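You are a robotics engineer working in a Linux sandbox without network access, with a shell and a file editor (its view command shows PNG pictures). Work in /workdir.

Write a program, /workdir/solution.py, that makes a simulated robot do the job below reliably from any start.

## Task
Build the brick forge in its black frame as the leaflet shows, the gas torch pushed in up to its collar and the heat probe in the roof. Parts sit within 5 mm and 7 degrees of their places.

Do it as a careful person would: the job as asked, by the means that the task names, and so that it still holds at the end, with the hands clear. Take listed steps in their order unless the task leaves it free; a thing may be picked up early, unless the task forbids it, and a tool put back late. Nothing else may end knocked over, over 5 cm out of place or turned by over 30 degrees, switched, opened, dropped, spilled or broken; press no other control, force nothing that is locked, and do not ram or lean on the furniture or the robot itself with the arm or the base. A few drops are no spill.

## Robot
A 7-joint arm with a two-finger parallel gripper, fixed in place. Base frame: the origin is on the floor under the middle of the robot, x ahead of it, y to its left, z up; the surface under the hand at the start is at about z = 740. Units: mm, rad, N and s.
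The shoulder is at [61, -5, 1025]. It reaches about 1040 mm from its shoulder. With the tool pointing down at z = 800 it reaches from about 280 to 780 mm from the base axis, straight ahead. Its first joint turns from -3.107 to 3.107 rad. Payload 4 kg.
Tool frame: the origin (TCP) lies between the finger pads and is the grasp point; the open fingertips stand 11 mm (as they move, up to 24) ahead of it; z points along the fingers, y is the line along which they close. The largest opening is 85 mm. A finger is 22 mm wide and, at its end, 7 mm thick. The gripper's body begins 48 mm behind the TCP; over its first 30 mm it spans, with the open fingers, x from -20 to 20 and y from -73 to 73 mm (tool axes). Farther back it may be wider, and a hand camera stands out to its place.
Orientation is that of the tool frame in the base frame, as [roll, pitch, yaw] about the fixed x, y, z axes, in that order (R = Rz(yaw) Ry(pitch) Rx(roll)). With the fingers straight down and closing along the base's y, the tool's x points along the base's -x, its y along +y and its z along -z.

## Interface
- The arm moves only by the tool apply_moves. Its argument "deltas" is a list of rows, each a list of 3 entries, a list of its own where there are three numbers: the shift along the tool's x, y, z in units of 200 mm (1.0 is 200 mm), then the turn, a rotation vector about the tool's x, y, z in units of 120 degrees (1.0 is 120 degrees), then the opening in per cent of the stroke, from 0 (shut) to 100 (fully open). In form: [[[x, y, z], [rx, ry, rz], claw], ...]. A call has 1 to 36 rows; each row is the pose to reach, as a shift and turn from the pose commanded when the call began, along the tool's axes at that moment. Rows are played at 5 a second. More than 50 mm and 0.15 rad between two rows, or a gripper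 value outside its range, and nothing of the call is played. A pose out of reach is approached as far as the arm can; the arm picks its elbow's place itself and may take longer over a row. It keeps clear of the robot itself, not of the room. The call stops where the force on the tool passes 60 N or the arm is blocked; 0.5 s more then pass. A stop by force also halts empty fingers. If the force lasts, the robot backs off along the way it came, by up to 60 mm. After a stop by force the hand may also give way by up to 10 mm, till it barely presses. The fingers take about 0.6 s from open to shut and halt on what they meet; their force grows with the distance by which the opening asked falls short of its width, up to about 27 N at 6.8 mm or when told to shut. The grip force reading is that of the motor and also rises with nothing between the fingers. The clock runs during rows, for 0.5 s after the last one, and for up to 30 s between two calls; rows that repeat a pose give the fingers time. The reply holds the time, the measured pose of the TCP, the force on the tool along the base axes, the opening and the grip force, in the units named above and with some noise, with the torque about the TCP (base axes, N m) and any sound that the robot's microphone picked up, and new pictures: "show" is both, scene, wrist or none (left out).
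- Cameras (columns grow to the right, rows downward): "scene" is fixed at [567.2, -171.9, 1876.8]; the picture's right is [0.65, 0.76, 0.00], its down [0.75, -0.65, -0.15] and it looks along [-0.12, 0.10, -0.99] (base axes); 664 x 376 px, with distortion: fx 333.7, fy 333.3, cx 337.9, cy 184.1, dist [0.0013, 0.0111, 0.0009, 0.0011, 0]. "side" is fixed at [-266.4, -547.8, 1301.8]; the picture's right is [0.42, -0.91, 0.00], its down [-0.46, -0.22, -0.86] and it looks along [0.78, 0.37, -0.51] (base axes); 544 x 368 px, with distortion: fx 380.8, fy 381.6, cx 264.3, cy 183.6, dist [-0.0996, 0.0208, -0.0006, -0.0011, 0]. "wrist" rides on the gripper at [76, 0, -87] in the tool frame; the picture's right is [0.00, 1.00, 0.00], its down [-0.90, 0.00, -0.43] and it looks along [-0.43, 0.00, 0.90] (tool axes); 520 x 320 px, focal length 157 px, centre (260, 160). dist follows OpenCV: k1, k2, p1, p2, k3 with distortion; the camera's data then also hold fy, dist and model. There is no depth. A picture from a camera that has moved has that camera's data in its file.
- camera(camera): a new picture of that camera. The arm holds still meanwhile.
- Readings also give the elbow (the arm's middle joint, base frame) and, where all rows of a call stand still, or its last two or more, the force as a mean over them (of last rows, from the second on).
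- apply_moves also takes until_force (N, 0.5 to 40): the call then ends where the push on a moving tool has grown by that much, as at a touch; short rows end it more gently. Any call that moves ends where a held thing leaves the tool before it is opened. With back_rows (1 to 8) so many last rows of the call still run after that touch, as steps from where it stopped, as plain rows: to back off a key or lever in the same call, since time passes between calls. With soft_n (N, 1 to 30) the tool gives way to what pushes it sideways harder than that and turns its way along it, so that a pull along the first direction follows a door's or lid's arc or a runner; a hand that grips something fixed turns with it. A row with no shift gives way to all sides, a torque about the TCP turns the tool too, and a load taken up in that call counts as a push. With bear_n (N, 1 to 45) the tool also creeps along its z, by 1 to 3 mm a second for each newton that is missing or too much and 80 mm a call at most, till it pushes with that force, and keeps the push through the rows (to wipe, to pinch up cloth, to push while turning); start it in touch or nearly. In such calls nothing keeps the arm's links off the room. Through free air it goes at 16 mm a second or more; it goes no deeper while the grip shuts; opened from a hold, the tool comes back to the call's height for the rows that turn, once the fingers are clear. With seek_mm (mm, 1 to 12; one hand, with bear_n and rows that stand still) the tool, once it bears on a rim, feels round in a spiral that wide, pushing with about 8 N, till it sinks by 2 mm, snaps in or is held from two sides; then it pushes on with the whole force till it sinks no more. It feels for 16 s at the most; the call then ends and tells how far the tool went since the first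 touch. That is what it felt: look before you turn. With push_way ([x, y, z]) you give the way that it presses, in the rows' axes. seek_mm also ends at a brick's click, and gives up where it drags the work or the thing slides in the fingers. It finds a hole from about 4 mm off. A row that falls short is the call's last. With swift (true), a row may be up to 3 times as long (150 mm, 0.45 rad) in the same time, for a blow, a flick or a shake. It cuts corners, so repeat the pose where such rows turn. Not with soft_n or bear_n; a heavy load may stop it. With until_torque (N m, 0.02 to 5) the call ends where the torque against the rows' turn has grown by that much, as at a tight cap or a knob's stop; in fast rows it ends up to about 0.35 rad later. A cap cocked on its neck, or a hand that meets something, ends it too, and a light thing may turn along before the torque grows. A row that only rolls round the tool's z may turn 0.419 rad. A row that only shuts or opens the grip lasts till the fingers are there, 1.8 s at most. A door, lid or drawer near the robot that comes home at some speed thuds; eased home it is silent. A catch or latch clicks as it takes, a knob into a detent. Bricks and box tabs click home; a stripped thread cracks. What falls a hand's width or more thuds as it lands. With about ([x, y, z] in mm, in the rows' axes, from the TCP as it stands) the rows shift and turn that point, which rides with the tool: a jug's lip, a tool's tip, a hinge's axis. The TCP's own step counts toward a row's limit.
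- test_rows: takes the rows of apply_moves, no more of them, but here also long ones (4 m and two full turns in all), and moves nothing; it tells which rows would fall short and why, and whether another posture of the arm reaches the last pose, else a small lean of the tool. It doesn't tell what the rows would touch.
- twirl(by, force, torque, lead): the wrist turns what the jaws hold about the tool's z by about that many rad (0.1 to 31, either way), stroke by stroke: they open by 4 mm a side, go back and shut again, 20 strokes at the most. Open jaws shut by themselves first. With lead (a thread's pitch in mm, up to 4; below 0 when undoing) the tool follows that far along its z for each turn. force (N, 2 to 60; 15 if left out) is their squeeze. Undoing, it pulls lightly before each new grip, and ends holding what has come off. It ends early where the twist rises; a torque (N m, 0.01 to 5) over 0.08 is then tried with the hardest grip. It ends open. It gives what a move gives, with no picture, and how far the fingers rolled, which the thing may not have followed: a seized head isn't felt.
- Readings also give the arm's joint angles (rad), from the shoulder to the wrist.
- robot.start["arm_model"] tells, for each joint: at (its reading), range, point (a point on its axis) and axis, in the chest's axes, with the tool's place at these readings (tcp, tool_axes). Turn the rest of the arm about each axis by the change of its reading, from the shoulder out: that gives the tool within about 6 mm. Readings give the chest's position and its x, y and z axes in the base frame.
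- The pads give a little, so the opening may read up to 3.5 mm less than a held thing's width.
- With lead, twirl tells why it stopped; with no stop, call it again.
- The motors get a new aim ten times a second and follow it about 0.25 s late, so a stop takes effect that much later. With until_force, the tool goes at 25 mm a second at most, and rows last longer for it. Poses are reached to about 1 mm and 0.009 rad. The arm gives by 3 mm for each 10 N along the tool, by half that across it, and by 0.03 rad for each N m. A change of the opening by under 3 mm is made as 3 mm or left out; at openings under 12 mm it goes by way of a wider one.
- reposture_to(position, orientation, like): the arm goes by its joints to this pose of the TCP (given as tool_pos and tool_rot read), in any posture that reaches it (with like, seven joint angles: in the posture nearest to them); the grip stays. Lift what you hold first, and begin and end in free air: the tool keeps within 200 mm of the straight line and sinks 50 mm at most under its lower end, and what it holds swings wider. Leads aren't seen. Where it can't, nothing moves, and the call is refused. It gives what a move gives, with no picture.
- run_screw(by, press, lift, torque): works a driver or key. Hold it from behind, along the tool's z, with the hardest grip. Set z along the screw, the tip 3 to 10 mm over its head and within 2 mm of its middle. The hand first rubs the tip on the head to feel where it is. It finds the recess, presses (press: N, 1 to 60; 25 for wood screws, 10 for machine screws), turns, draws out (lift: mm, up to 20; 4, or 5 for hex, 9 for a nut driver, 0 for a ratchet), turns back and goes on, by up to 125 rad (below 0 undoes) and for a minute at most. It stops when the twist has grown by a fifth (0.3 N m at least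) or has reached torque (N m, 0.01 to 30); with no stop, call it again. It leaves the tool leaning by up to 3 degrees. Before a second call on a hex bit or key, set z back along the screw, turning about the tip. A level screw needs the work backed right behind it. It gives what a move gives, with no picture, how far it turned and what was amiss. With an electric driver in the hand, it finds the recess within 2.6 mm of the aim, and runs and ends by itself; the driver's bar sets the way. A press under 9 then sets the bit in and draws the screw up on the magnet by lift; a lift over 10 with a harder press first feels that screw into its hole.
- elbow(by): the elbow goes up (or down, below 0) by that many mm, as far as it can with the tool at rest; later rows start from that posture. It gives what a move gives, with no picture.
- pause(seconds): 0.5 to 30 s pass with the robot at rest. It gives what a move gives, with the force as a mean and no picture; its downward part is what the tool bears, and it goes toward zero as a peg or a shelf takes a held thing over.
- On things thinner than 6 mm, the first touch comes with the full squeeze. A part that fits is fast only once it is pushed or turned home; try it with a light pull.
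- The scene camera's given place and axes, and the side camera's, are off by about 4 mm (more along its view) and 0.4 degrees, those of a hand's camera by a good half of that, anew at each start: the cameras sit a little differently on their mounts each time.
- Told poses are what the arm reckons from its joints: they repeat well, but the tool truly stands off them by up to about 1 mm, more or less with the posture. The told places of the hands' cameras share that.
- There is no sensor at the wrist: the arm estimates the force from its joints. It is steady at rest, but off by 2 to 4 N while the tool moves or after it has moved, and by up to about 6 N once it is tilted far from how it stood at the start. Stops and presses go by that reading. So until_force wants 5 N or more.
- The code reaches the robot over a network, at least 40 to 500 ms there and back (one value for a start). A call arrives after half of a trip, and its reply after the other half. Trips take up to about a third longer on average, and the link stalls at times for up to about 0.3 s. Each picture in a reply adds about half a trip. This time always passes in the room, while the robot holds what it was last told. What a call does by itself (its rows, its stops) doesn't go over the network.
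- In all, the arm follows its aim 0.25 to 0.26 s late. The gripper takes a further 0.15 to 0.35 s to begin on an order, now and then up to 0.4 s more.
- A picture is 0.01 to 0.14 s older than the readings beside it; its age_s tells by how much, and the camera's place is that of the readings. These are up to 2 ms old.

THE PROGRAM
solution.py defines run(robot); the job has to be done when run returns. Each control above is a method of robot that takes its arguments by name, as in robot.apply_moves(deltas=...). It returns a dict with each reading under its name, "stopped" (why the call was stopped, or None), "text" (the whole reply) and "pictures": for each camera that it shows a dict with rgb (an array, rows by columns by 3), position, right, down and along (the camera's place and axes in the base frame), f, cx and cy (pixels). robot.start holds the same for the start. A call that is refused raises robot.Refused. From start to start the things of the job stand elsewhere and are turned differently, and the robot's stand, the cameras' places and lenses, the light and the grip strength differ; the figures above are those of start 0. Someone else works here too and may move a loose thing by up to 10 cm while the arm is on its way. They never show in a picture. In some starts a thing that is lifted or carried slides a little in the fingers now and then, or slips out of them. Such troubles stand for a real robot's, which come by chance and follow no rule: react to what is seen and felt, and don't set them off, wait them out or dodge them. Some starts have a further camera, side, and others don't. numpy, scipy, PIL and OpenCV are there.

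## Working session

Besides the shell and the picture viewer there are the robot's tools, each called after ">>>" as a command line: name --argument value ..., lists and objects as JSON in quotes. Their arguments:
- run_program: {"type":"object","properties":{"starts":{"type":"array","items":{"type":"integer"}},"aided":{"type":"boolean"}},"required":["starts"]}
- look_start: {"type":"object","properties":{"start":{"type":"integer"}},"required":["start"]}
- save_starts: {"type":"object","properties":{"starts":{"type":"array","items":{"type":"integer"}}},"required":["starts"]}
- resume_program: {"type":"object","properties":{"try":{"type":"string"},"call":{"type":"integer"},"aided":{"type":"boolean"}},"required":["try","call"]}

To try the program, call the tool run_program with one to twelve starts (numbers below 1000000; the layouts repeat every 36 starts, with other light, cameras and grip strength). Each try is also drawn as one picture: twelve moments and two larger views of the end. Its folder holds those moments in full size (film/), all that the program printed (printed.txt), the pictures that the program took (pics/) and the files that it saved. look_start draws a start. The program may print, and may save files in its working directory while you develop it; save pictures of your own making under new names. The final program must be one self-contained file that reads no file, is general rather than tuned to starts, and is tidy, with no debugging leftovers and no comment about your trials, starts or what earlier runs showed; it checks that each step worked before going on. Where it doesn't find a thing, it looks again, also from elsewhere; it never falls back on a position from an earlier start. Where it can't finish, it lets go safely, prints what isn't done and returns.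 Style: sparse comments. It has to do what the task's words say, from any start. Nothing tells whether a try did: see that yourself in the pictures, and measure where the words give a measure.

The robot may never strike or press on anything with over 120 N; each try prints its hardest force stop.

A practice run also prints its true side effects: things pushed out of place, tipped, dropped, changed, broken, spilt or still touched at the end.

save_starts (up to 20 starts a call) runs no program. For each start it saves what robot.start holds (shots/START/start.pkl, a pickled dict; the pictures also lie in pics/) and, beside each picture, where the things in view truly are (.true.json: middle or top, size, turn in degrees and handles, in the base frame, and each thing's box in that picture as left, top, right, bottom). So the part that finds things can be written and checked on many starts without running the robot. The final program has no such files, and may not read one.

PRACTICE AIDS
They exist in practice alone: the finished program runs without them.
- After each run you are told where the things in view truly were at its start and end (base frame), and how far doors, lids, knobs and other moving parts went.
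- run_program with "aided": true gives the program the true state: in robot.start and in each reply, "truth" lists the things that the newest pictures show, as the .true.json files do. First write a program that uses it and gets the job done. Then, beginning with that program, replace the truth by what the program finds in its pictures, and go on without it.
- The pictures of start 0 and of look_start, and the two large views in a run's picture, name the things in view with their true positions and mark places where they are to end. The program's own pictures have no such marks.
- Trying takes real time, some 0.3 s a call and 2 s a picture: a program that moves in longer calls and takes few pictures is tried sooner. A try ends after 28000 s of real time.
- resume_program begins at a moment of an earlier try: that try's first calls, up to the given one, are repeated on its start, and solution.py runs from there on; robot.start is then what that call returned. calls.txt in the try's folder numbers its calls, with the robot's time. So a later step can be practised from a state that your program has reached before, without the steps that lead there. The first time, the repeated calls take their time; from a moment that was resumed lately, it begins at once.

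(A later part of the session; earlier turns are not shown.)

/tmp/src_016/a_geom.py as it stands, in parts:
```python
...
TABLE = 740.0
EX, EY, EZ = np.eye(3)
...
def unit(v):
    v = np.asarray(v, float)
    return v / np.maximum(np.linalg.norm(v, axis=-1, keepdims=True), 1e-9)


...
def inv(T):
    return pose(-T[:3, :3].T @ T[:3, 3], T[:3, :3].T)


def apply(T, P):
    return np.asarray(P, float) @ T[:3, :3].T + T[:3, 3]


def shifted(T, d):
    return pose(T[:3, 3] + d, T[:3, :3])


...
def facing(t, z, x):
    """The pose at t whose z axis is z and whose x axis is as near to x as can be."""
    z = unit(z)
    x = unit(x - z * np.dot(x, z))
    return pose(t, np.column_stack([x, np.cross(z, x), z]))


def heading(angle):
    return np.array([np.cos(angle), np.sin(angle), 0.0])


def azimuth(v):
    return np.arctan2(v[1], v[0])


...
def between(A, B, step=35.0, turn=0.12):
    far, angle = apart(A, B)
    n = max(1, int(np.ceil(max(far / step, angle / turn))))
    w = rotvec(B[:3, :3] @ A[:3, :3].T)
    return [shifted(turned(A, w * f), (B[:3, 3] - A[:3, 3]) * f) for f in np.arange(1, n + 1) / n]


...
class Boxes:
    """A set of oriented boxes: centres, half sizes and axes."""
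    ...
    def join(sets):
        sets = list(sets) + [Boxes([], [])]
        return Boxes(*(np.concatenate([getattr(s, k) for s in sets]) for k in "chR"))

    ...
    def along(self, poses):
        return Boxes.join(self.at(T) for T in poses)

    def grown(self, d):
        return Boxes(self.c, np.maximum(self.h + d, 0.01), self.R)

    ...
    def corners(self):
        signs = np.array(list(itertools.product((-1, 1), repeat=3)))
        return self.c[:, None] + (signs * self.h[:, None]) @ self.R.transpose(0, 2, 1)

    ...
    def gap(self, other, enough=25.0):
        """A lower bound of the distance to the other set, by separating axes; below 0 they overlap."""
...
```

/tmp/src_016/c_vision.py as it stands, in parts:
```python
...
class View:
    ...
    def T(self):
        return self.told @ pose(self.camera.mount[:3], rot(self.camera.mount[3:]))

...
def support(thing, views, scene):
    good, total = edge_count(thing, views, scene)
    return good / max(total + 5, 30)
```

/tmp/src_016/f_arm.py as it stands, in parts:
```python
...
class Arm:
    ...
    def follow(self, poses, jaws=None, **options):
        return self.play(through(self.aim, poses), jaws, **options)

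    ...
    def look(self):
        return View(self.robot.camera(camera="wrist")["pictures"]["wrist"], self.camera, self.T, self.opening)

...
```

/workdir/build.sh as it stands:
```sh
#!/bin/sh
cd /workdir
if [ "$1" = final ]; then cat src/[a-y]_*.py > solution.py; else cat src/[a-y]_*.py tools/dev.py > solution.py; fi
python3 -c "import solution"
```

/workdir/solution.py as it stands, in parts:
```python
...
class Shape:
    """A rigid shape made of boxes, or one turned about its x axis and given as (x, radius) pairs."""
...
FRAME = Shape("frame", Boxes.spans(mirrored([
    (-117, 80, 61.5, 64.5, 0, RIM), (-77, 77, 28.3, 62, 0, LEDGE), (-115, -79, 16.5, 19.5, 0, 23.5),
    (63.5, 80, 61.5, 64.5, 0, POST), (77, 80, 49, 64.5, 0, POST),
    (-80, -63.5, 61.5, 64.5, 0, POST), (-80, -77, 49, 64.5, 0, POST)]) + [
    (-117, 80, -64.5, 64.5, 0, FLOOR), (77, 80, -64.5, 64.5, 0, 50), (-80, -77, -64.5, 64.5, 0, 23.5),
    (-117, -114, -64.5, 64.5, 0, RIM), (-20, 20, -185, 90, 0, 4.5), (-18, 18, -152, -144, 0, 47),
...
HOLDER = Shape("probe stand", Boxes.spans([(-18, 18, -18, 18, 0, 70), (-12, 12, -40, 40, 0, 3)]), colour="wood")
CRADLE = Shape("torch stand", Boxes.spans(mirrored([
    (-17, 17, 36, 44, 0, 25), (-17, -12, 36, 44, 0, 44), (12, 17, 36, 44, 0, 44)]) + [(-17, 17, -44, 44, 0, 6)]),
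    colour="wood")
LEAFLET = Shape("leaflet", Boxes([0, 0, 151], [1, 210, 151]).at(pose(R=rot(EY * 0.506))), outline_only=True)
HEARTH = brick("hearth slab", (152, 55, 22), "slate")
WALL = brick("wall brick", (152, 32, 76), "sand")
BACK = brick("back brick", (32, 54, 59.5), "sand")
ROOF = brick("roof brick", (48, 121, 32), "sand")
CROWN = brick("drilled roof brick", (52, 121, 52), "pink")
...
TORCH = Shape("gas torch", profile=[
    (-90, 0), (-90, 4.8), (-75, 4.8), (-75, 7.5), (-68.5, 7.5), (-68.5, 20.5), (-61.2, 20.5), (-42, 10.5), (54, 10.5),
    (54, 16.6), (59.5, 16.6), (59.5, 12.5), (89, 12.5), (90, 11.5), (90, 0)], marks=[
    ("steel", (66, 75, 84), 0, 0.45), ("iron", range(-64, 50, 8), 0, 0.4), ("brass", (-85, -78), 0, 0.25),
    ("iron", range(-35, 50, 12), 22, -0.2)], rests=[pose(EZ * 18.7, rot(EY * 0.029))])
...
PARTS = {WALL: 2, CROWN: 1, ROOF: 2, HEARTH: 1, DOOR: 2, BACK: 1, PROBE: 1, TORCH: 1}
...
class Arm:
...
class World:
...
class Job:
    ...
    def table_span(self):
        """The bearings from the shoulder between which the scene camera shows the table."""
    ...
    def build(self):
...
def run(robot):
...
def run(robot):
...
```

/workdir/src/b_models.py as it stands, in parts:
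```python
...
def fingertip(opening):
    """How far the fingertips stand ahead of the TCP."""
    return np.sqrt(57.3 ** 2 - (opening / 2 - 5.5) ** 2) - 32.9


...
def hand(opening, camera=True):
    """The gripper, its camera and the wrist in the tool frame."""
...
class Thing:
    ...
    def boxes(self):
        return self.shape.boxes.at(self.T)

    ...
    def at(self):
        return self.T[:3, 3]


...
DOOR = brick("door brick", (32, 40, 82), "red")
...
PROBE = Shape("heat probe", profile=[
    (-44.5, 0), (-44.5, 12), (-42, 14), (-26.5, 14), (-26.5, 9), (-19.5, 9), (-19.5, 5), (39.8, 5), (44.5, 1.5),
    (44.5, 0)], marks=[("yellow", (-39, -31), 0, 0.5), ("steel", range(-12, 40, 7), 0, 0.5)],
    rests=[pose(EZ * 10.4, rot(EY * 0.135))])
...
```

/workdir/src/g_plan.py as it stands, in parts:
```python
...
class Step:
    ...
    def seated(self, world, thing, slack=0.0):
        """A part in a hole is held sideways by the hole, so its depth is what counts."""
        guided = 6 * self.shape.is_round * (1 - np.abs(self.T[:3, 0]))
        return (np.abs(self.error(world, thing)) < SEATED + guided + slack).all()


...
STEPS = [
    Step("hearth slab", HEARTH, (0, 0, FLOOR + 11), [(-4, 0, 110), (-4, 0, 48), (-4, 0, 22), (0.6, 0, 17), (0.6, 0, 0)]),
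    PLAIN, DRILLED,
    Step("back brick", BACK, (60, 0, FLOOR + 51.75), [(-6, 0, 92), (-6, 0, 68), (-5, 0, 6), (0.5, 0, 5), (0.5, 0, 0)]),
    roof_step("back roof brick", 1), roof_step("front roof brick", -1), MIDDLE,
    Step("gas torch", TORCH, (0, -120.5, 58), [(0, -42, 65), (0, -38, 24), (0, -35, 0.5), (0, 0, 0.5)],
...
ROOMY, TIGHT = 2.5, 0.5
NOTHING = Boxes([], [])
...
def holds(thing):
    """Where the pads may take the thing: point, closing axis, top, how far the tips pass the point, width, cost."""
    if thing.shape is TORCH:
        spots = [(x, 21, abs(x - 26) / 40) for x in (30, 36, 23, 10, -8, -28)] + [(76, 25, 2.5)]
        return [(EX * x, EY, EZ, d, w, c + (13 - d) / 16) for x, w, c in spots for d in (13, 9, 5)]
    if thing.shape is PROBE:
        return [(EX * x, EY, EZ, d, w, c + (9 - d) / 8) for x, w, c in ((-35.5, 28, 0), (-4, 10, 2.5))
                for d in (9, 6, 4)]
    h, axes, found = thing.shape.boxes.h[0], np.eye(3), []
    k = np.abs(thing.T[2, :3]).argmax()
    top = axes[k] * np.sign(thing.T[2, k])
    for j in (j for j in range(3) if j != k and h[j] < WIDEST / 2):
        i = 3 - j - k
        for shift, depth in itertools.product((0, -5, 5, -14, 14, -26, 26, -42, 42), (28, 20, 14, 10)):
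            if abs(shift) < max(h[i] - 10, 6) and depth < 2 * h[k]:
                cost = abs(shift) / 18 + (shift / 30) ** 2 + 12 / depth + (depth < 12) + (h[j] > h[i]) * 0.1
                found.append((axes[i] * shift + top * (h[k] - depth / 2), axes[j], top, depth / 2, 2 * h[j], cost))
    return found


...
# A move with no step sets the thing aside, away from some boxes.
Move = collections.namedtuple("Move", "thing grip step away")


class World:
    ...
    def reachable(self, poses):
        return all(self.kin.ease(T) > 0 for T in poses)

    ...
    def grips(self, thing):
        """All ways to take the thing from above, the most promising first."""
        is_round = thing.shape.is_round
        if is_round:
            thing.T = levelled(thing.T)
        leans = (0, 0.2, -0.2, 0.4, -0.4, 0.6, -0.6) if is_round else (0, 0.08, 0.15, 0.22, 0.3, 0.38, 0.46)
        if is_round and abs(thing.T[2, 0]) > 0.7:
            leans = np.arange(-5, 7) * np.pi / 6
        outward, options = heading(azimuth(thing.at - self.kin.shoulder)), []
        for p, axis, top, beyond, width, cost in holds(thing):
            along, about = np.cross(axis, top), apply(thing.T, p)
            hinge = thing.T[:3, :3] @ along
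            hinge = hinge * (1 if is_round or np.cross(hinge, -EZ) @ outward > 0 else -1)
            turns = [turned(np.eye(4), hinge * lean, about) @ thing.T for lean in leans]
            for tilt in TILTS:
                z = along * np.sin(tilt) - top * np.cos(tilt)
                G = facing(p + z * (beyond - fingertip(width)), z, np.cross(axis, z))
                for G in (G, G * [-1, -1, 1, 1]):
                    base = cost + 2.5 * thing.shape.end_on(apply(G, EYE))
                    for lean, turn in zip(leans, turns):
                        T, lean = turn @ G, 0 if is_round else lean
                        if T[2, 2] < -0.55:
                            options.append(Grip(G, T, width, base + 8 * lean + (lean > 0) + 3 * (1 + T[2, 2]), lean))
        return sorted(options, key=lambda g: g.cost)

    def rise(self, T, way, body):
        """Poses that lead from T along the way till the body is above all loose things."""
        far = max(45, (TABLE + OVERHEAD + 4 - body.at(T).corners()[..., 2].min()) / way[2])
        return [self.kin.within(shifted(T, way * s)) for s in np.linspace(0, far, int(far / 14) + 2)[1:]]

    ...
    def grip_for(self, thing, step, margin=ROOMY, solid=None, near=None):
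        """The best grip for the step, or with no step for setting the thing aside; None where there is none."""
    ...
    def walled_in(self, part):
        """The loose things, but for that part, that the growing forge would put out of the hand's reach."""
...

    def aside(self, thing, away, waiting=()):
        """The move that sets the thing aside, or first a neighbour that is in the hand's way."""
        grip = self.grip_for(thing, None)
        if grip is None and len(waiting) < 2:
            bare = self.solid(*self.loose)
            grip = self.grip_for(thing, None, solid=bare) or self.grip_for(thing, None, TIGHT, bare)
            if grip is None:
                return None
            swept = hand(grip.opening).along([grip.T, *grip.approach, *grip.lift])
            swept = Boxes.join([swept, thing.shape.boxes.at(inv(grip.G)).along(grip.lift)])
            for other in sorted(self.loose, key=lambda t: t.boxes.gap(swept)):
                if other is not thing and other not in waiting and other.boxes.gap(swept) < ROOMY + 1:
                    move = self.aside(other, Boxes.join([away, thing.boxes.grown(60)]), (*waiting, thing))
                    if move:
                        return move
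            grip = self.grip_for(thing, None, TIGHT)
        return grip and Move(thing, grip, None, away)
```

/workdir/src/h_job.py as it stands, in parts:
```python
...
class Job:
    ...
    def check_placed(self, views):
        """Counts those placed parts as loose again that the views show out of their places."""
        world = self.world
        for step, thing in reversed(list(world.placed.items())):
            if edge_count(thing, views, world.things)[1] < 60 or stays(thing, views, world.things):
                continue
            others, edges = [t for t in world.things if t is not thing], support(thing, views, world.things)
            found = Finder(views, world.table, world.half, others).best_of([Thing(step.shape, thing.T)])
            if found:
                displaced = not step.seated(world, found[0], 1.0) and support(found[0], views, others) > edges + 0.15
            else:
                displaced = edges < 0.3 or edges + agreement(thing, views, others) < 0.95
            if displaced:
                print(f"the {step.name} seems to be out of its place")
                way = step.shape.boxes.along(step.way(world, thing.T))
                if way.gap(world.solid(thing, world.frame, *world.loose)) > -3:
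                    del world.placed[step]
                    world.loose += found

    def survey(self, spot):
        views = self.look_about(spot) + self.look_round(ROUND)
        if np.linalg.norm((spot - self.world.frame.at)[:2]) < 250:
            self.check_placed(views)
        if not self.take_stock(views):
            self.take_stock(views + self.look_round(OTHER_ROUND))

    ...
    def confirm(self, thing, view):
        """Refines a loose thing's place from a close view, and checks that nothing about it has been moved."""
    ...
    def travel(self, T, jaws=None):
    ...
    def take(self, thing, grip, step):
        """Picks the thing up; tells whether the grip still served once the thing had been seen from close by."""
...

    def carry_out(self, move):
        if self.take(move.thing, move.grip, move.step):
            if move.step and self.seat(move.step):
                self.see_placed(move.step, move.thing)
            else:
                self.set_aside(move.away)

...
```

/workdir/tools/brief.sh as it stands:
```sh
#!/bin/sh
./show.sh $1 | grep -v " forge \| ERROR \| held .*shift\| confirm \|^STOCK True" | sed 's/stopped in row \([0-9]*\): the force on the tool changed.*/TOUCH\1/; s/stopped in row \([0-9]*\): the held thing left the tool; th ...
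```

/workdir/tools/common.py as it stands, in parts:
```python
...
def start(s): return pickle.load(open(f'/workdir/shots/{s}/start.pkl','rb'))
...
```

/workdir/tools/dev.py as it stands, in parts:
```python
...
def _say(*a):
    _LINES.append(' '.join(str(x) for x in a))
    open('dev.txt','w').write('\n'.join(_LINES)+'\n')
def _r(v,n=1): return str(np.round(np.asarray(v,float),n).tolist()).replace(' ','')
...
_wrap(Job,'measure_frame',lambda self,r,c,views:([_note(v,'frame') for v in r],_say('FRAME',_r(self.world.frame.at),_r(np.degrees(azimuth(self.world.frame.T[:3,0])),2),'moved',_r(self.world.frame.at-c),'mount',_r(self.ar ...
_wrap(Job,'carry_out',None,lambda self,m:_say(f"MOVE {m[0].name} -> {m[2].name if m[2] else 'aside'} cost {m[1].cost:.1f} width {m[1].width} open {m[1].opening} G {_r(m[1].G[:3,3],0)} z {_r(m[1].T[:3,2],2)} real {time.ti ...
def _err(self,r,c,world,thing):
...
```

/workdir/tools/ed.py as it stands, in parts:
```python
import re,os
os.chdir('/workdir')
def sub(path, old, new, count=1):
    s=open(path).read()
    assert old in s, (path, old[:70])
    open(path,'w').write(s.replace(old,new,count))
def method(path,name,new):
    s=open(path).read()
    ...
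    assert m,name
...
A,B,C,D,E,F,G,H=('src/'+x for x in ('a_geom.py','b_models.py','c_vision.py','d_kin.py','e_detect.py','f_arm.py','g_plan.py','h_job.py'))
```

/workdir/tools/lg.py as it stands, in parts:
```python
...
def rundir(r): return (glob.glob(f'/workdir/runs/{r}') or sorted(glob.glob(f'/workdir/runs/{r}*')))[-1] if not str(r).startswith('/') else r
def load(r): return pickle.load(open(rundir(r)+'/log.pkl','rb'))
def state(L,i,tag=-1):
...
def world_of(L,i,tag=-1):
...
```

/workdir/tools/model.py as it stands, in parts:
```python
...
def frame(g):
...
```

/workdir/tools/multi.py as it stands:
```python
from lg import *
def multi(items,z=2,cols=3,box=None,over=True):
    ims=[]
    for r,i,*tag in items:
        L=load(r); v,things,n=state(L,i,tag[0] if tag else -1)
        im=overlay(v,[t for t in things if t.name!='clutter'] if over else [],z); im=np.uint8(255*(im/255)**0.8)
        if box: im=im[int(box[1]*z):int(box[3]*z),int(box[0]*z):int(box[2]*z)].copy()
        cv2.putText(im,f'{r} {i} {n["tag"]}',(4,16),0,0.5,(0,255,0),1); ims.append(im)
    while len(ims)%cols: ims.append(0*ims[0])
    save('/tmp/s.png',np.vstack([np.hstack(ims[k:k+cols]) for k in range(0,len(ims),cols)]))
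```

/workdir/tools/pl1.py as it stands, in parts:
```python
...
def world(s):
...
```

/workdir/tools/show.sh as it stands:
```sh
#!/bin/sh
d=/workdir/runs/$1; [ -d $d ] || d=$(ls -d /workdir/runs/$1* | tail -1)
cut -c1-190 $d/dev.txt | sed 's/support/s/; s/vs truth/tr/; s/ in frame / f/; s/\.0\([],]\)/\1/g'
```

```bash
cd /workdir/tools; ./brief.sh 017_start15 | head -60; ./show.sh 017_start15 | grep -A8 "MOVE back brick"; ./brief.sh 017_start27 | head -40
```

```text
  ANYWHERE heat probe ('[424,26,751]', '[-0.15,-0.02,0.99]', np.float64(0.9), 'tr [0.8,-2.2,0.8] tilt 82')
  ANYWHERE gas torch ('[421,218,776]', '[0,-0,1]', np.float64(0.91), 'tr [1.3,-2,-0.6] tilt 0')
  ANYWHERE wall ('[581,662,756]', '[-0,1,-0]', np.float64(0.41), 'tr [3.8,16.8,-22] tilt 0')
FRAME [525.2,209.4,740] -0.09 moved [-1,1.9,-0] mount [0.3,-0.4,-3.2,0.5,3.5,-0.9]
  NOT STAYING wall [578,665,756] 0.44 0.86
  ANYWHERE wall ('[577,643,779]', '[-0.01,0,-1]', np.float64(0.92), 'tr [0.2,-1.7,0.5] tilt 0')
MOVE gas torch -> aside c0.9 w21 o29 G [10,0,19] z [0,0,-1] @99
MOVE hearth slab -> hearth slab c0.9 w55.0 o81 G [0,0,17] z [0,-0,-1] @137
MOVE wall -> plain wall c1.2 w32.0 o58 G [8,0,-39] z [0.61,-0,-0.79] @167
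TROUBLE the wall is not where it was
MOVE wall -> plain wall c1.2 w32.0 o58 G [8,0,-39] z [0.61,-0,-0.79] @206
MOVE wall -> drilled wall c0.6 w32.0 o58 G [-3,0,33] z [0.33,0.14,-0.93] @239
   t226 play 8 jaws 0/18.0  off [0.4,0,-43.7] [-5,-2,2] F [1,-0,-3] LEFT5 
TROUBLE the wall has slipped out of the fingers
MOVE wall -> drilled wall c0.6 w32.0 o58 G [-3,0,33] z [0.33,0.14,-0.93] @286
MOVE back -> back c0.4 w32.0 o58 G [0,0,25] z [0,0,-1] @335
MOVE roof -> back roof c0.6 w48.0 o74 G [0,-1,17] z [-0.05,0.11,-0.99] @371
MOVE roof -> front roof c0.4 w48.0 o74 G [0,0,9] z [-0,0,-1] @398
MOVE drilled roof -> drilled roof c0.9 w52.0 o78 G [0,0,33] z [-0,0,-1] @431
MOVE gas torch -> gas torch c0.2 w21 o47 G [27,0,11] z [0.21,0.03,-0.98] @469
MOVE heat probe -> heat probe c1.3 w28 o54 G [-50,-0,14] z [0.27,0.56,-0.78] @513
MOVE door -> left door c1.3 w40.0 o48 G [7,0,49] z [-0.01,-0.12,-0.99] @563
   t545 play 8 jaws 0/2.0  off [-0.1,-0.1,0.2] [4,-0,-1] F [1,0,1] LEFT8 ['heard: thud']
TROUBLE the door has slipped out of the fingers
  NOT STAYING roof [579,211,852] 0.46 0.92
  NOT STAYING back [587,211,806] 0.48 0.72
PLACED 0.20 0.65 0.85 0.48 0.46 0.81 0.79 0.87 0.64
TROUBLE the left door cannot be reached
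TROUBLE the left door cannot be reached
TROUBLE the left door cannot be reached
TROUBLE the left door cannot be reached
TROUBLE the left door cannot be reached
TROUBLE the left door cannot be reached
TROUBLE the left door cannot be reached
TROUBLE the left door could not be placed
END @913
MOVE back brick -> back brick cost 0.4 width 32.0 open 58 G [0,0,25] z [0,0,-1] real 335
  #43 confirm back brick [349.8,469.8,769.7] moved [-1.3,-0.2,-0] s 0.85 colour 0.98 tr [-1.2,-0.2,-0.3] tilt 0
  #44 held back brick shift [0.8,-0.1,0] turn [2,-12,-0] s 0.86 tr [-0.3,-0.4,0.5] tilt 0 f[-176.2,260.7,130.5]
  #45 held back brick shift [0.3,-0.3,0] turn [-0,3,-1] s 0.84 tr [0.4,0.1,0.1] tilt 1 f[54.2,-0.2,133.2]
  #45 forge [0.28,0.79,-0.01] 1.3
  #46 held back brick shift [-0.3,0,-0.6] turn [0,26,0] s 0.82 tr [0.3,-0.4,-0.7] tilt 0 f[60.8,0.4,65.3]
  #46 ERROR back brick mean [0.8,0.4,-0.4] max [0.9,1.2,1.1] tr [0.3,-0.4,-0.7] tilt 0
  #47 ERROR back brick mean [0.7,0.4,-0.2] max [0.9,0.5,0.2] tr [0.2,0.6,-0.5] tilt 0
MOVE roof brick -> back roof brick cost 0.6 width 48.0 open 74 G [0,-1,17] z [-0.05,0.11,-0.99] real 371
  ANYWHERE heat probe ('[553,-327,754]', '[-0.2,-0,0.98]', np.float64(0.91), 'tr [-0.3,-1.8,0.6] tilt 78')
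  ANYWHERE gas torch ('[545,-518,776]', '[0.05,0,1]', np.float64(0.81), 'tr [0.1,-2.7,0.4] tilt 0')
FRAME [574.9,-190.5,740] 0.02 moved [-0.5,1,-0] mount [1.4,-0.6,1.6,5.7,1.4,-0.3]
MOVE hearth slab -> hearth slab c0.9 w55.0 o81 G [0,0,17] z [-0,0,-1] @77
MOVE wall -> plain wall c0.4 w32.0 o58 G [0,0,33] z [0,0,-1] @111
MOVE wall -> drilled wall c0.4 w32.0 o58 G [0,0,33] z [-0,0,-1] @141
MOVE back -> back c0.4 w32.0 o58 G [0,0,25] z [0,0,-1] @179
MOVE roof -> back roof c0.6 w48.0 o74 G [0,0,17] z [0,-0,-1] @215
MOVE roof -> front roof c0.4 w48.0 o74 G [0,0,9] z [0,-0,-1] @258
MOVE drilled roof -> drilled roof c2.6 w52.0 o78 G [0,7,35] z [0.43,0.21,-0.88] @291
TROUBLE something new lies near the drilled roof
MOVE drilled roof -> drilled roof c2.6 w52.0 o78 G [0,7,35] z [0.43,0.21,-0.88] @340
MOVE gas torch -> aside c0.4 w21 o47 G [10,0,11] z [-0,0.05,-1] @400
   t401 play 1 jaws 0/20.8 [6] off [0.3,0.4,3] [-0,0,4] F [-1,-1,-3] TOUCH1
MOVE gas torch -> gas torch c0.2 w21 o47 G [27,0,11] z [-0.2,-0.06,-0.98] @436
TROUBLE the heat probe cannot be reached
PLACED 0.67 0.79 0.71 0.00 0.85 0.91 0.87 0.94
TROUBLE the heat probe cannot be reached
PLACED 0.67 0.75 0.80 0.00 0.84 0.89 0.84 0.90
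TROUBLE the heat probe cannot be reached
PLACED 0.61 0.74 0.63 0.00 0.81 0.87 0.87 0.91
TROUBLE the heat probe cannot be reached
PLACED 0.70 0.74 0.79 0.00 0.86 0.87 0.86 0.92
TROUBLE the heat probe cannot be reached
PLACED 0.70 0.70 0.75 0.00 0.88 0.90 0.88 0.92
TROUBLE the heat probe cannot be reached
PLACED 0.63 0.75 0.77 0.00 0.86 0.87 0.83 0.93
TROUBLE the heat probe cannot be reached
TROUBLE the heat probe could not be placed
END @717
```

View /workdir/runs/017_start15/film.png

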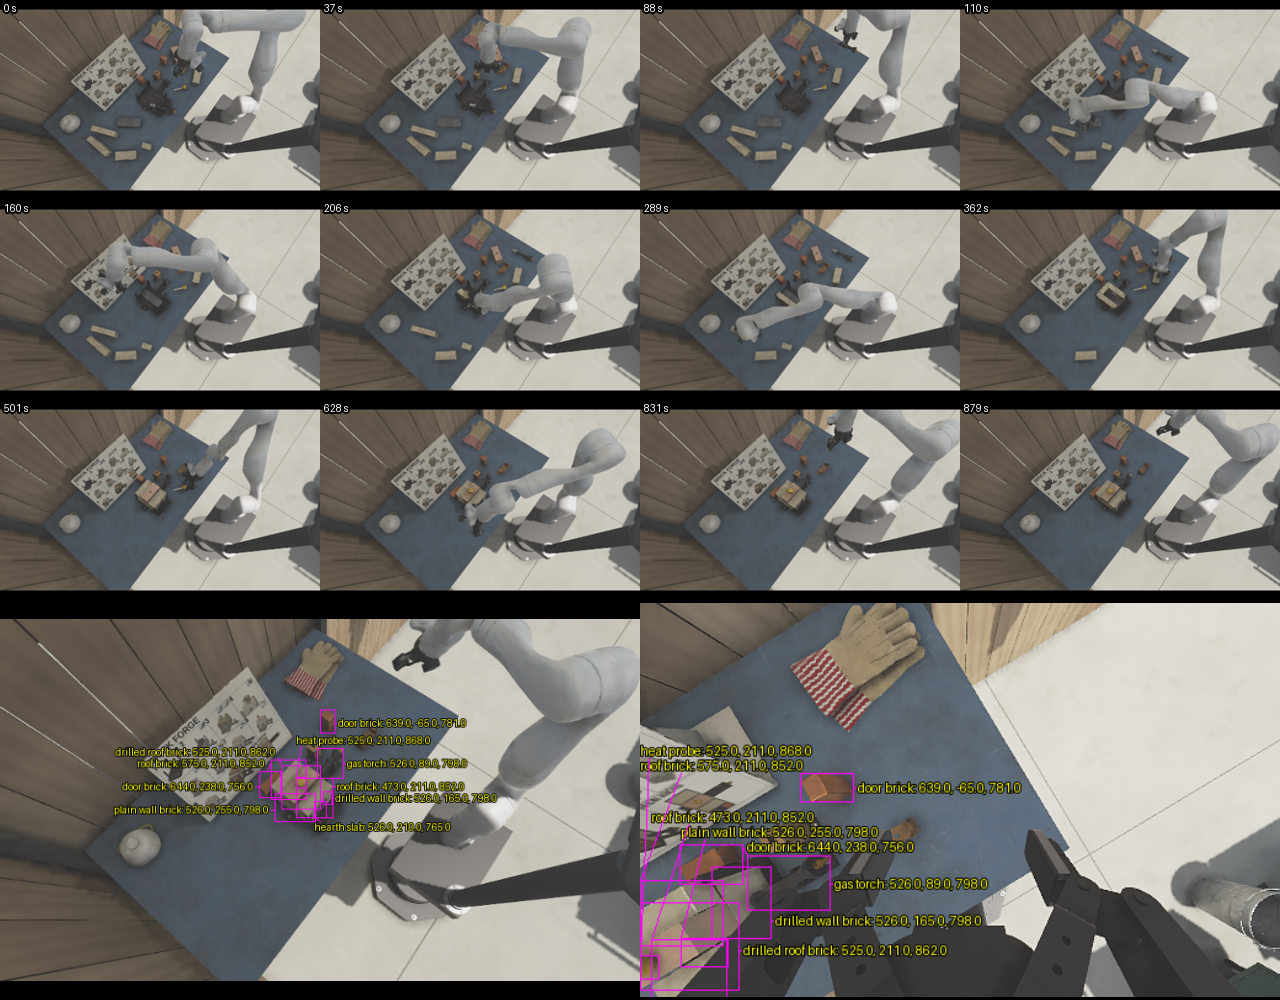

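```bash
cd /workdir/tools; cat > r3.py <<'EOF'
from lg import *
import time
L=load('017_start27')
idx=[i for i,p in enumerate(L) if any(n['tag']=='stock' for n in p['notes'])]
for i in (7,idx[10],idx[-1]):
    w,v,t,n=world_of(L,i,'stock')
    p=[x for x in w.loose if x.shape is PROBE][0]
    print(i,len(w.placed),apply(inv(w.frame.T),p.at).round(1),(w.frame.T[:3,:3].T@p.T[:3,0]).round(2),[x.name for x in w.walled_in(None)])
    built=[s.shape.boxes.at(w.frame.T@s.T) for s in STEPS[:8]]
    solid=Boxes.join([w.solid(*w.loose)]+built)
    for m in (0.5,2.5,5,8):
        g=w.grip_for(p,None,m,solid); print('  ',m,g and (round(g.cost,1),g.width,g.opening,g.T[:3,2].round(2)))
    g=w.grip_for(p,None); print('  now',g and (round(g.cost,1),g.width,g.opening,g.T[:3,2].round(2)))
L2=load('017_start15'); idx2=[i for i,p in enumerate(L2) if any(n['tag']=='stock' for n in p['notes'])]
print(idx[-8:],idx2[-8:])
from multi import multi
multi([('017_start27',7,'stock'),('017_start27',idx[-7],'stock'),('017_start15',idx2[-7],'stock'),('017_start15',idx2[-6],'stock')],1.6,2)
EOF
python3 r3.py
```

```text
7 0 [ -22.2 -136.3   13.6] [-0.9 -0.4 -0.2] ['heat probe']
   0.5 None
   2.5 None
   5 None
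   8 None
  now None
41 6 [ -22.  -136.6   13.6] [-0.9 -0.4 -0.2] ['heat probe']
   0.5 None
   2.5 None
   5 None
   8 None
  now None
107 8 [ -22.1 -136.7   13.5] [-0.9 -0.4 -0.2] ['heat probe']
   0.5 None
   2.5 None
   5 None
   8 None
  now None
[100, 101, 102, 103, 104, 105, 106, 107] [122, 123, 124, 125, 126, 127, 128, 129]
```

View /tmp/s.png

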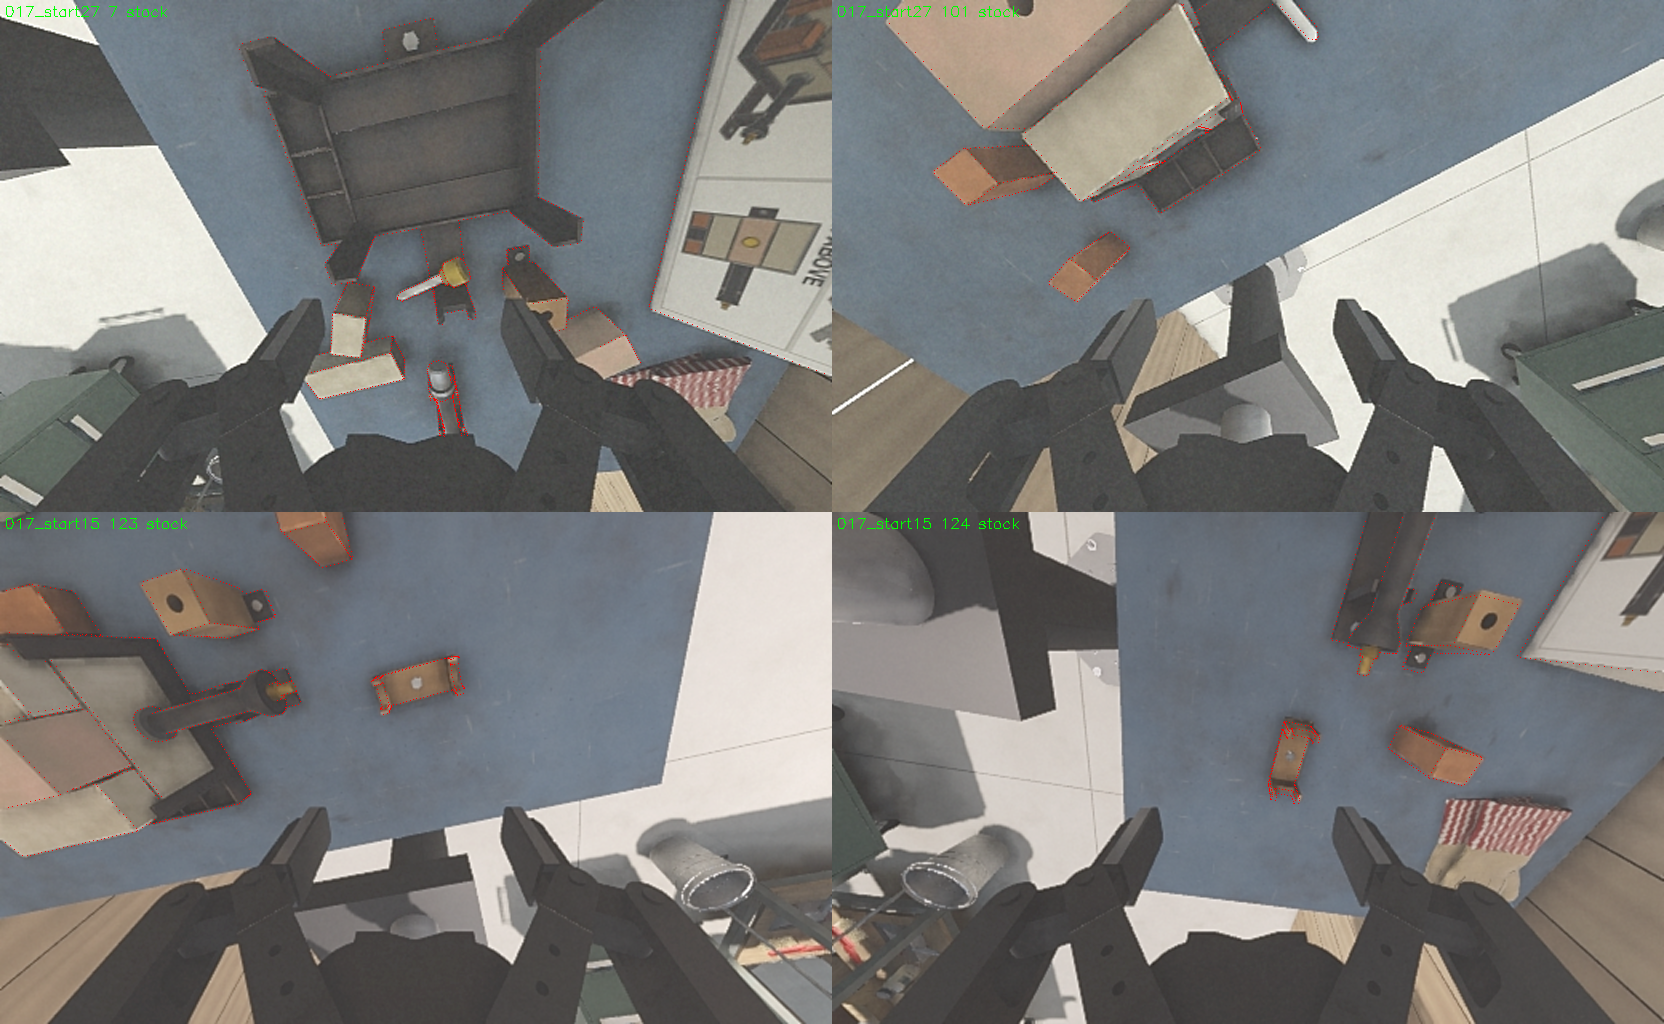

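```bash
cd /workdir/tools; cat > /tmp/e.py <<'EOF'
import sys; sys.path.insert(0,'/workdir/tools')
from ed import *
sub(G,'''        return [(EX * x, EY, EZ, d, w, c + (9 - d) / 8) for x, w, c in ((-35.5, 28, 0), (-4, 10, 2.5))
                for d in (9, 6, 4)]
''','''        spots = ((-35.5, 28, 0), (-4, 10, 2.5), (10, 10, 3), (24, 10, 4))
        return [(EX * x, EY, EZ, d, w, c + (9 - d) / 8) for x, w, c in spots for d in (9, 6, 4)]
''')
sub(G,"(0, 0.08, 0.15, 0.22, 0.3, 0.38, 0.46)","(0, 0.08, 0.15, 0.22, 0.3, 0.38, 0.46, -0.2, -0.4)")
sub(G,"T, lean = turn @ G, 0 if is_round else lean","T, lean = turn @ G, 0 if is_round else abs(lean)")
sub(G,'''Move = collections.namedtuple("Move", "thing grip step away")
''','''Move = collections.namedtuple("Move", "thing grip step away")
Push = collections.namedtuple("Push", "thing down end up")
''')
s=open(G).read()
i=s.index('    def aside(self')
s=s[:i]+'''    def aside(self, thing, away, waiting=()):
        """The move that sets the thing aside, or first a neighbour that is in the hand's way, or else a push."""
        grip = self.grip_for(thing, None)
        if grip is None and len(waiting) < 2:
            bare = self.solid(*self.loose)
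            grip = self.grip_for(thing, None, solid=bare) or self.grip_for(thing, None, TIGHT, bare)
            if grip:
                swept = hand(grip.opening).along([grip.T, *grip.approach, *grip.lift])
                swept = Boxes.join([swept, thing.shape.boxes.at(inv(grip.G)).along(grip.lift)])
                for other in sorted(self.loose, key=lambda t: t.boxes.gap(swept)):
                    if other is not thing and other not in waiting and other.boxes.gap(swept) < ROOMY + 1:
                        move = self.aside(other, Boxes.join([away, thing.boxes.grown(60)]), (*waiting, thing))
                        if move:
                            return move
                grip = self.grip_for(thing, None, TIGHT)
        return Move(thing, grip, None, away) if grip else self.push(thing)

    def push(self, thing):
        """A push with shut fingers that slides the thing out to where it can be taken; None where there is none."""
        solid = self.solid(thing)
        long = max(thing.T[:3, :3].T * np.ptp(thing.shape.boxes.corners(), axis=(0, 1))[:, None],
                   key=lambda v: np.hypot(*v[:2]))
        turns = np.pi / 8 * np.array([0, 8, 4, 12, *range(2, 16, 4), *range(1, 16, 2)])
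        for far, turn in itertools.product((45, 80, 120), turns):
            way = heading(azimuth(long) + turn)
            twin = Thing(thing.shape, shifted(thing.T, far * way))
            if thing.shape.boxes.along(between(thing.T, twin.T, 8)).gap(solid) > min(1, thing.boxes.gap(solid) - 1) \\
                    and (np.abs(apply(inv(self.table), twin.at)[:2]) < self.half - 50).all():
                push = self.stroke(thing, way, far, solid)
                if push and self.grip_for(twin, None, 2 * ROOMY, solid):
                    return push
        return None

    def stroke(self, thing, way, far, solid):
        """The fingers' way down behind the thing, on with it so far, and up again."""
        body, side, low = hand(0), np.cross(EZ, way), thing.boxes.corners()[..., 2].min()
        tip = np.r_[thing.at[:2], max(low, TABLE) + 9]
        leans = sorted(itertools.product((0, -0.3, 0.3, 0.7), (0, 0.3, -0.3, 0.6, -0.6)), key=np.linalg.norm)
        for (ahead, across), x in itertools.product(leans, (side, -side, way, -way)):
            z = unit(ahead * way + across * side - EZ)
            poses = (facing(tip - back * way - fingertip(0) * z, z, x) for back in range(15, 180, 3))
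            T = next((T for T in poses if body.at(T).gap(thing.boxes) > 5), None)
            if T is None or not self.reachable([T]):
                continue
            end = shifted(T, (far + 6) * way)
            down, up = self.rise(T, EZ, body)[::-1] + [T], self.rise(shifted(end, -6 * way), EZ, body)
            if self.reachable([down[0], end, up[-1]]) and body.along(down).gap(thing.boxes) > 3 \\
                    and body.along(down + between(T, end, 10) + up).gap(Boxes.join([solid, self.top])) > 2:
                return Push(thing, down, end, [shifted(end, -6 * way)] + up)
        return None
'''
open(G,'w').write(s)
sub(H,'''    def carry_out(self, move):
        if self.take(''','''    def shove(self, push):
        arm = self.arm
        self.travel(push.down[0], 85)
        self.confirm(push.thing, arm.look())
        arm.grip(0)
        if arm.follow(push.down[1:], until_force=8):
            arm.follow([push.end], until_force=12)
        arm.follow([shifted(T, arm.aim[:3, 3] - push.end[:3, 3]) for T in push.up])
        self.survey(arm.aim[:3, 3])

    def carry_out(self, move):
        if isinstance(move, Push):
            self.shove(move)
        elif self.take(''')
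sub(H,'''                displaced = not step.seated(world, found[0], 1.0) and support(found[0], views, others) > edges + 0.15
''','''                thing.T = found[0].T if support(found[0], views, others) > edges + 0.15 else thing.T
                displaced = not step.seated(world, thing, 1.0)
''')
sub(H,"                    world.loose += found\n","                    world.loose.append(thing)\n")
sub('tools/dev.py','''lambda self,m:_say(f"MOVE''','''lambda self,m:_say('PUSH',m.thing.name,_r(m.down[-1][:3,3]),_r(m.end[:3,3]),_r(m.end[:3,2],2)) if isinstance(m,Push) else _say(f"MOVE''')
EOF
python3 /tmp/e.py; cd /workdir; ./build.sh final; cd tools; cat > r4.py <<'EOF'
from lg import *
import time
for r,i,shape in (('017_start27',7,PROBE),('017_start27',107,PROBE),('017_start15',129,DOOR)):
    w,v,t,n=world_of(load(r),i,'stock')
    p=min((x for x in w.loose if x.shape is shape),key=lambda x:np.linalg.norm(x.at-w.frame.at))
    t0=time.time(); m=w.aside(p,NOTHING); F=inv(w.frame.T)
    print(r,i,apply(F,p.at).round(0),f'{time.time()-t0:.1f}s',type(m).__name__)
    if isinstance(m,Move): g=m.grip; print('  ',round(g.cost,1),g.width,g.opening,g.G[:3,3].round(0),g.T[:3,2].round(2))
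    t0=time.time(); m=w.push(p)
    if m: print('  push',apply(F,m.down[-1][:3,3]).round(0),apply(F,m.end[:3,3]).round(0),(F@m.end)[:3,2].round(2),(F@m.end)[:3,0].round(2),f'{time.time()-t0:.1f}s')
EOF
python3 r4.py
```

```text
017_start27 7 [ -22. -136.   14.] 0.6s Move
   4.7 10 18 [24.  0. 20.] [ 0.18  0.08 -0.98]
017_start27 107 [ -22. -137.   13.] 8.3s NoneType
017_start15 129 [118.  27.  16.] 4.7s Move
   6.7 40.0 52 [-28.   0.  -4.] [-0.36  0.26 -0.89]
```

```bash
cd /workdir/tools; cat > r5.py <<'EOF'
from lg import *
w,v,t,n=world_of(load('017_start15'),129,'stock')
thing=min((x for x in w.loose if x.shape is DOOR),key=lambda x:np.linalg.norm(x.at-w.frame.at)); F=inv(w.frame.T)
solid=w.solid(thing); print((F@thing.T).round(2), thing.boxes.gap(solid))
for x in w.things: print(x.name,apply(F,x.at).round(0),round(x.boxes.gap(thing.boxes,200)))
for far in (45,80,120):
  for s in (1,-1):
    way=thing.T[:3,2]*s; twin=Thing(DOOR,shifted(thing.T,far*way))
    print(far,(F[:3,:3]@way).round(2),round(DOOR.boxes.along(between(thing.T,twin.T,8)).gap(solid),1),bool(w.stroke(thing,way,far,solid)),bool(w.grip_for(twin,None,5,solid)))
EOF
python3 r5.py
```

```text
[[ 0.0000e+00 -1.0000e+00  7.0000e-02  1.1804e+02]
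 [-0.0000e+00  7.0000e-02  1.0000e+00  2.6750e+01]
 [-1.0000e+00 -0.0000e+00 -0.0000e+00  1.5960e+01]
 [ 0.0000e+00  0.0000e+00  0.0000e+00  1.0000e+00]] 15.304607532700793
frame [0. 0. 0.] 15
hearth slab [ 1.  0. 25.] 19
wall brick [ 1. 45. 57.] 22
wall brick [  0. -45.  58.] 25
back brick [61.  0. 66.] 19
roof brick [ 53.   1. 112.] 64
roof brick [-53.   0. 112.] 124
drilled roof brick [  0.  -0. 122.] 69
gas torch [   0. -122.   58.] 78
heat probe [  0.   1. 128.] 91
leaflet [192.  47.  -0.] 51
probe stand [  80. -158.   -0.] 105
torch stand [ -30. -325.   -0.] 200
clutter [ 316. -451.   -0.] 200
clutter [ 266. -148.   -0.] 125
door brick [ 113. -276.   41.] 200
door brick [118.  27.  16.] -32
45 [ 0.07  1.   -0.  ] 15.8 False True
45 [-0.07 -1.    0.  ] 12.3 True False
80 [ 0.07  1.   -0.  ] 15.8 False True
80 [-0.07 -1.    0.  ] 11.8 False False
120 [ 0.07  1.   -0.  ] 15.8 False True
120 [-0.07 -1.    0.  ] -3.0 False True
```

```bash
cd /workdir/tools; cat > /tmp/e.py <<'EOF'
import sys; sys.path.insert(0,'/workdir/tools')
from ed import *
method(G,'push','''
    def push(self, thing):
        """A push with shut fingers that slides the thing out to where it can be taken; None where there is none."""
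        solid, size = self.solid(thing), np.ptp(thing.shape.boxes.corners(), axis=(0, 1))
        length = max((thing.T[:3, :3] * size).T, key=lambda v: np.hypot(*v[:2]))
        for turn, far in itertools.product((0, 4, 2, 6, 1, 3, 5, 7), (45, 80, 120)):
            way = heading(azimuth(length) + turn * np.pi / 4)
            twin = Thing(thing.shape, shifted(thing.T, far * way))
            if thing.shape.boxes.along(between(thing.T, twin.T, 8)).gap(solid) > min(1, thing.boxes.gap(solid) - 1) \\
                    and (np.abs(apply(inv(self.table), twin.at)[:2]) < self.half - 50).all() \\
                    and self.grip_for(twin, None, 2 * ROOMY, solid):
                push = self.stroke(thing, way, far, Boxes.join([solid, self.top]))
                if push:
                    return push
        return None
''')
method(G,'stroke','''
    def stroke(self, thing, way, far, solid):
        """The fingers' way down behind the thing, on with it so far, and up again."""
        body, side, corners = hand(0), np.cross(EZ, way), thing.boxes.corners()
        tip = np.r_[thing.at[:2], max(corners[..., 2].min(), TABLE) + 9] + way * ((corners - thing.at) @ way).min()
        slants = itertools.product((0, -0.3, 0.3, 0.7), (0, 0.15, -0.15, 0.35, -0.35, 0.6, -0.6), (0, 0.2, -0.2))
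        for (ahead, across, off), x in itertools.product(sorted(slants, key=np.linalg.norm), (side, -side, way, -way)):
            z = unit(ahead * way + across * side - EZ)
            poses = (facing(tip + 45 * off * side - back * way - fingertip(0) * z, z, x) for back in range(12, 90, 3))
            T = next((T for T in poses if body.at(T).gap(thing.boxes) > 4), None)
            if T is None or not self.reachable([T]) or body.at(T).gap(solid) < 2:
                continue
            end, back = shifted(T, (far + 6) * way), shifted(T, far * way)
            down, up = self.rise(T, EZ, body)[::-1] + [T], [back] + self.rise(back, EZ, body)
            if self.reachable([down[0], end, up[-1]]) and body.along(down).gap(thing.boxes) > 3 \\
                    and body.along(down + between(T, end, 10) + up).gap(solid) > 2:
                return Push(thing, down, end, up)
        return None
''')
EOF
python3 /tmp/e.py; cd /workdir; ./build.sh final; cd tools; python3 r4.py; grep -n "door\|slipped" ../runs/017_start15/calls.txt | head; sed -n 255,290p ../runs/017_start15/calls.txt | cut -c1-150
```

```text
017_start27 7 [ -22. -136.   14.] 0.7s Move
   4.7 10 18 [24.  0. 20.] [ 0.18  0.08 -0.98]
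017_start27 107 [ -22. -137.   13.] 5.1s NoneType
017_start15 129 [118.  27.  16.] 4.6s Move
   6.7 40.0 52 [-28.   0.  -4.] [-0.36  0.26 -0.89]
  push [118. -29.  33.] [121.  22.  33.] [-0.15  0.01 -0.99] [ 0.99 -0.07 -0.15] 1.8s
255 519.5 s apply_moves
256 519.7 s camera
257 521.8 s apply_moves
258 523.2 s apply_moves
259 523.4 s camera
260 529.6 s apply_moves
261 531.9 s apply_moves
262 532.0 s camera
263 537.9 s apply_moves
264 540.4 s apply_moves
265 542.2 s apply_moves
266 545.0 s apply_moves
267 546.5 s apply_moves
268 549.2 s apply_moves
269 551.7 s apply_moves
270 551.8 s camera
271 554.6 s apply_moves
272 557.1 s apply_moves
273 557.2 s camera
274 560.1 s apply_moves
275 562.5 s apply_moves
276 562.8 s camera
277 566.0 s apply_moves
278 568.8 s apply_moves
279 569.1 s camera
280 572.1 s apply_moves
281 572.3 s camera
282 574.5 s apply_moves
283 574.6 s camera
284 577.6 s apply_moves
285 578.0 s camera
286 581.0 s apply_moves
287 581.2 s camera
288 596.0 s apply_moves
289 598.8 s apply_moves
290 601.3 s apply_moves
```

```bash
cd /workdir; ls shots | tr '\n' ' '; cat > tools/resume.py <<'EOF'


# ---- dev: resume with the world of a logged look
_ALL={s.name:s for s in (FRAME,HOLDER,CRADLE,LEAFLET,HEARTH,WALL,BACK,ROOF,CROWN,DOOR,TORCH,PROBE)}
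_RES=pickle.loads(__import__('base64').b64decode(_BLOB))
_arm_init=Arm.__init__
def _ainit(self,robot):
    class R: pass
    r=R(); r.start=_RES['start']; _arm_init(self,r); self.robot=robot; self.state=robot.pause(seconds=0.5); self.aim=self.T
    self.jaws=self.opening
Arm.__init__=_ainit
def _first(self):
    n=_RES['note']; self.arm.camera.mount[:]=n['mount']; self.arm.camera.table=n['table']
    things=[Thing(_ALL.get(a) or Shape('clutter',Boxes([0,0,h[2]],h)),T.copy()) for a,T,h in n['things']]
    w=self.world=World(self.kin,*n['board']); w.frame=things[0]
    for t in things[1:]:
        s=next((s for s in STEPS if s.shape is t.shape and s not in w.placed and s.seated(w,t,1.5)),None)
        if s: w.placed[s]=t
        else: (w.loose if t.shape in PARTS else w.fixed).append(t)
    self.stands=[t for t in w.fixed if t.name!='clutter']; self.span=_RES['span']; self.home=self.arm.aim
    for t in w.loose:
        if t.shape is WALL: t.hole=np.zeros(2)
Job.first_survey=_first
EOF
cat > tools/mkres.py <<'EOF'
"""mkres.py run look [extra code]: builds a solution.py that resumes with that look's world"""
from lg import *
import base64,subprocess
r,i=sys.argv[1],int(sys.argv[2]); L=load(r); v,things,n=state(L,i)
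s=rundir(r).split('start')[-1]; st=pickle.load(open(f'/workdir/shots/{s}/start.pkl','rb'))
class R: start=st
j=Job(R); span=j.table_span()
st=dict(st,pictures={'wrist':st['pictures']['wrist']})
subprocess.run(['/workdir/build.sh'])
open('/workdir/solution.py','a').write('\n_BLOB=%r\n'%base64.b64encode(pickle.dumps(dict(start=st,note=n,span=span)))+open('/workdir/tools/resume.py').read()+'\n'+(sys.argv[3] if len(sys.argv)>3 else ''))
cams=[l.split()[0] for l in open(rundir(r)+'/calls.txt') if 'camera' in l]; print('call',cams[i])
EOF
cd tools; python3 mkres.py 017_start15 77 '
_as=World.aside; _n=[0]
def _aside(self,t,away,waiting=()):
    _n[0]+=1
    return self.push(t) if _n[0]==1 else _as(self,t,away,waiting)
World.aside=_aside
'; ./show.sh 017_start15 | grep -B3 -A6 "door brick has slipped" | cut -c1-120; python3 -c "
from lg import *
L=load('017_start15'); print([(i,[n['tag'] for n in p['notes']]) for i,p in enumerate(L) if 68<i<85])"
```

```text
0 1 10 11 12 13 14 15 16 17 18 19 2 20 21 22 23 24 25 26 27 28 29 3 30 31 32 33 34 35 4 5 6 7 8 9 call 279
MOVE door brick -> left door cost 1.3 width 40.0 open 48 G [7,0,49] z [-0.01,-0.12,-0.99] real 563
  #73 confirm door brick [662.4,152.8,781] moved [-1.5,0.4,0] s 0.91 colour 0.98 tr [-1.6,-0.2,-0] tilt 0
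   t545 play 8 jaws 0/2.0  off [-0.1,-0.1,0.2] [4,-0,-1] F [1,0,1] stopped in row 8: the held thing left the tool; the c
TROUBLE the door brick has slipped out of the fingers
  NOT STAYING roof brick [579,211,852] 0.46 0.92
  #81 ERROR back roof brick mean [-2.4,0.4,0.4] max [2.9,0.6,0.7] tr [0.7,-0.4,-0.1] tilt 0
  NOT STAYING back brick [587,211,806] 0.48 0.72
PLACED 0.20 0.65 0.85 0.48 0.46 0.81 0.79 0.87 0.64
STOCK True 2 ['leafl', 'probe', 'torch', 'clutt'] holes crown
TROUBLE the left door cannot be reached
[(69, ['pre-held', 'held']), (70, ['pre-held', 'held', 'forge']), (71, ['pre-held', 'held']), (72, ['accept']), (73, ['pre-confirm', 'confirm']), (74, ['placed', 'stock']), (75, ['placed', 'stock']), (76, ['placed', 'stock']), (77, ['placed', 'stock']), (78, ['placed', 'stock']), (79, ['placed', 'stock']), (80, ['placed', 'stock']), (81, ['accept', 'placed', 'stock']), (82, ['stock']), (83, ['stock']), (84, ['stock'])]
```

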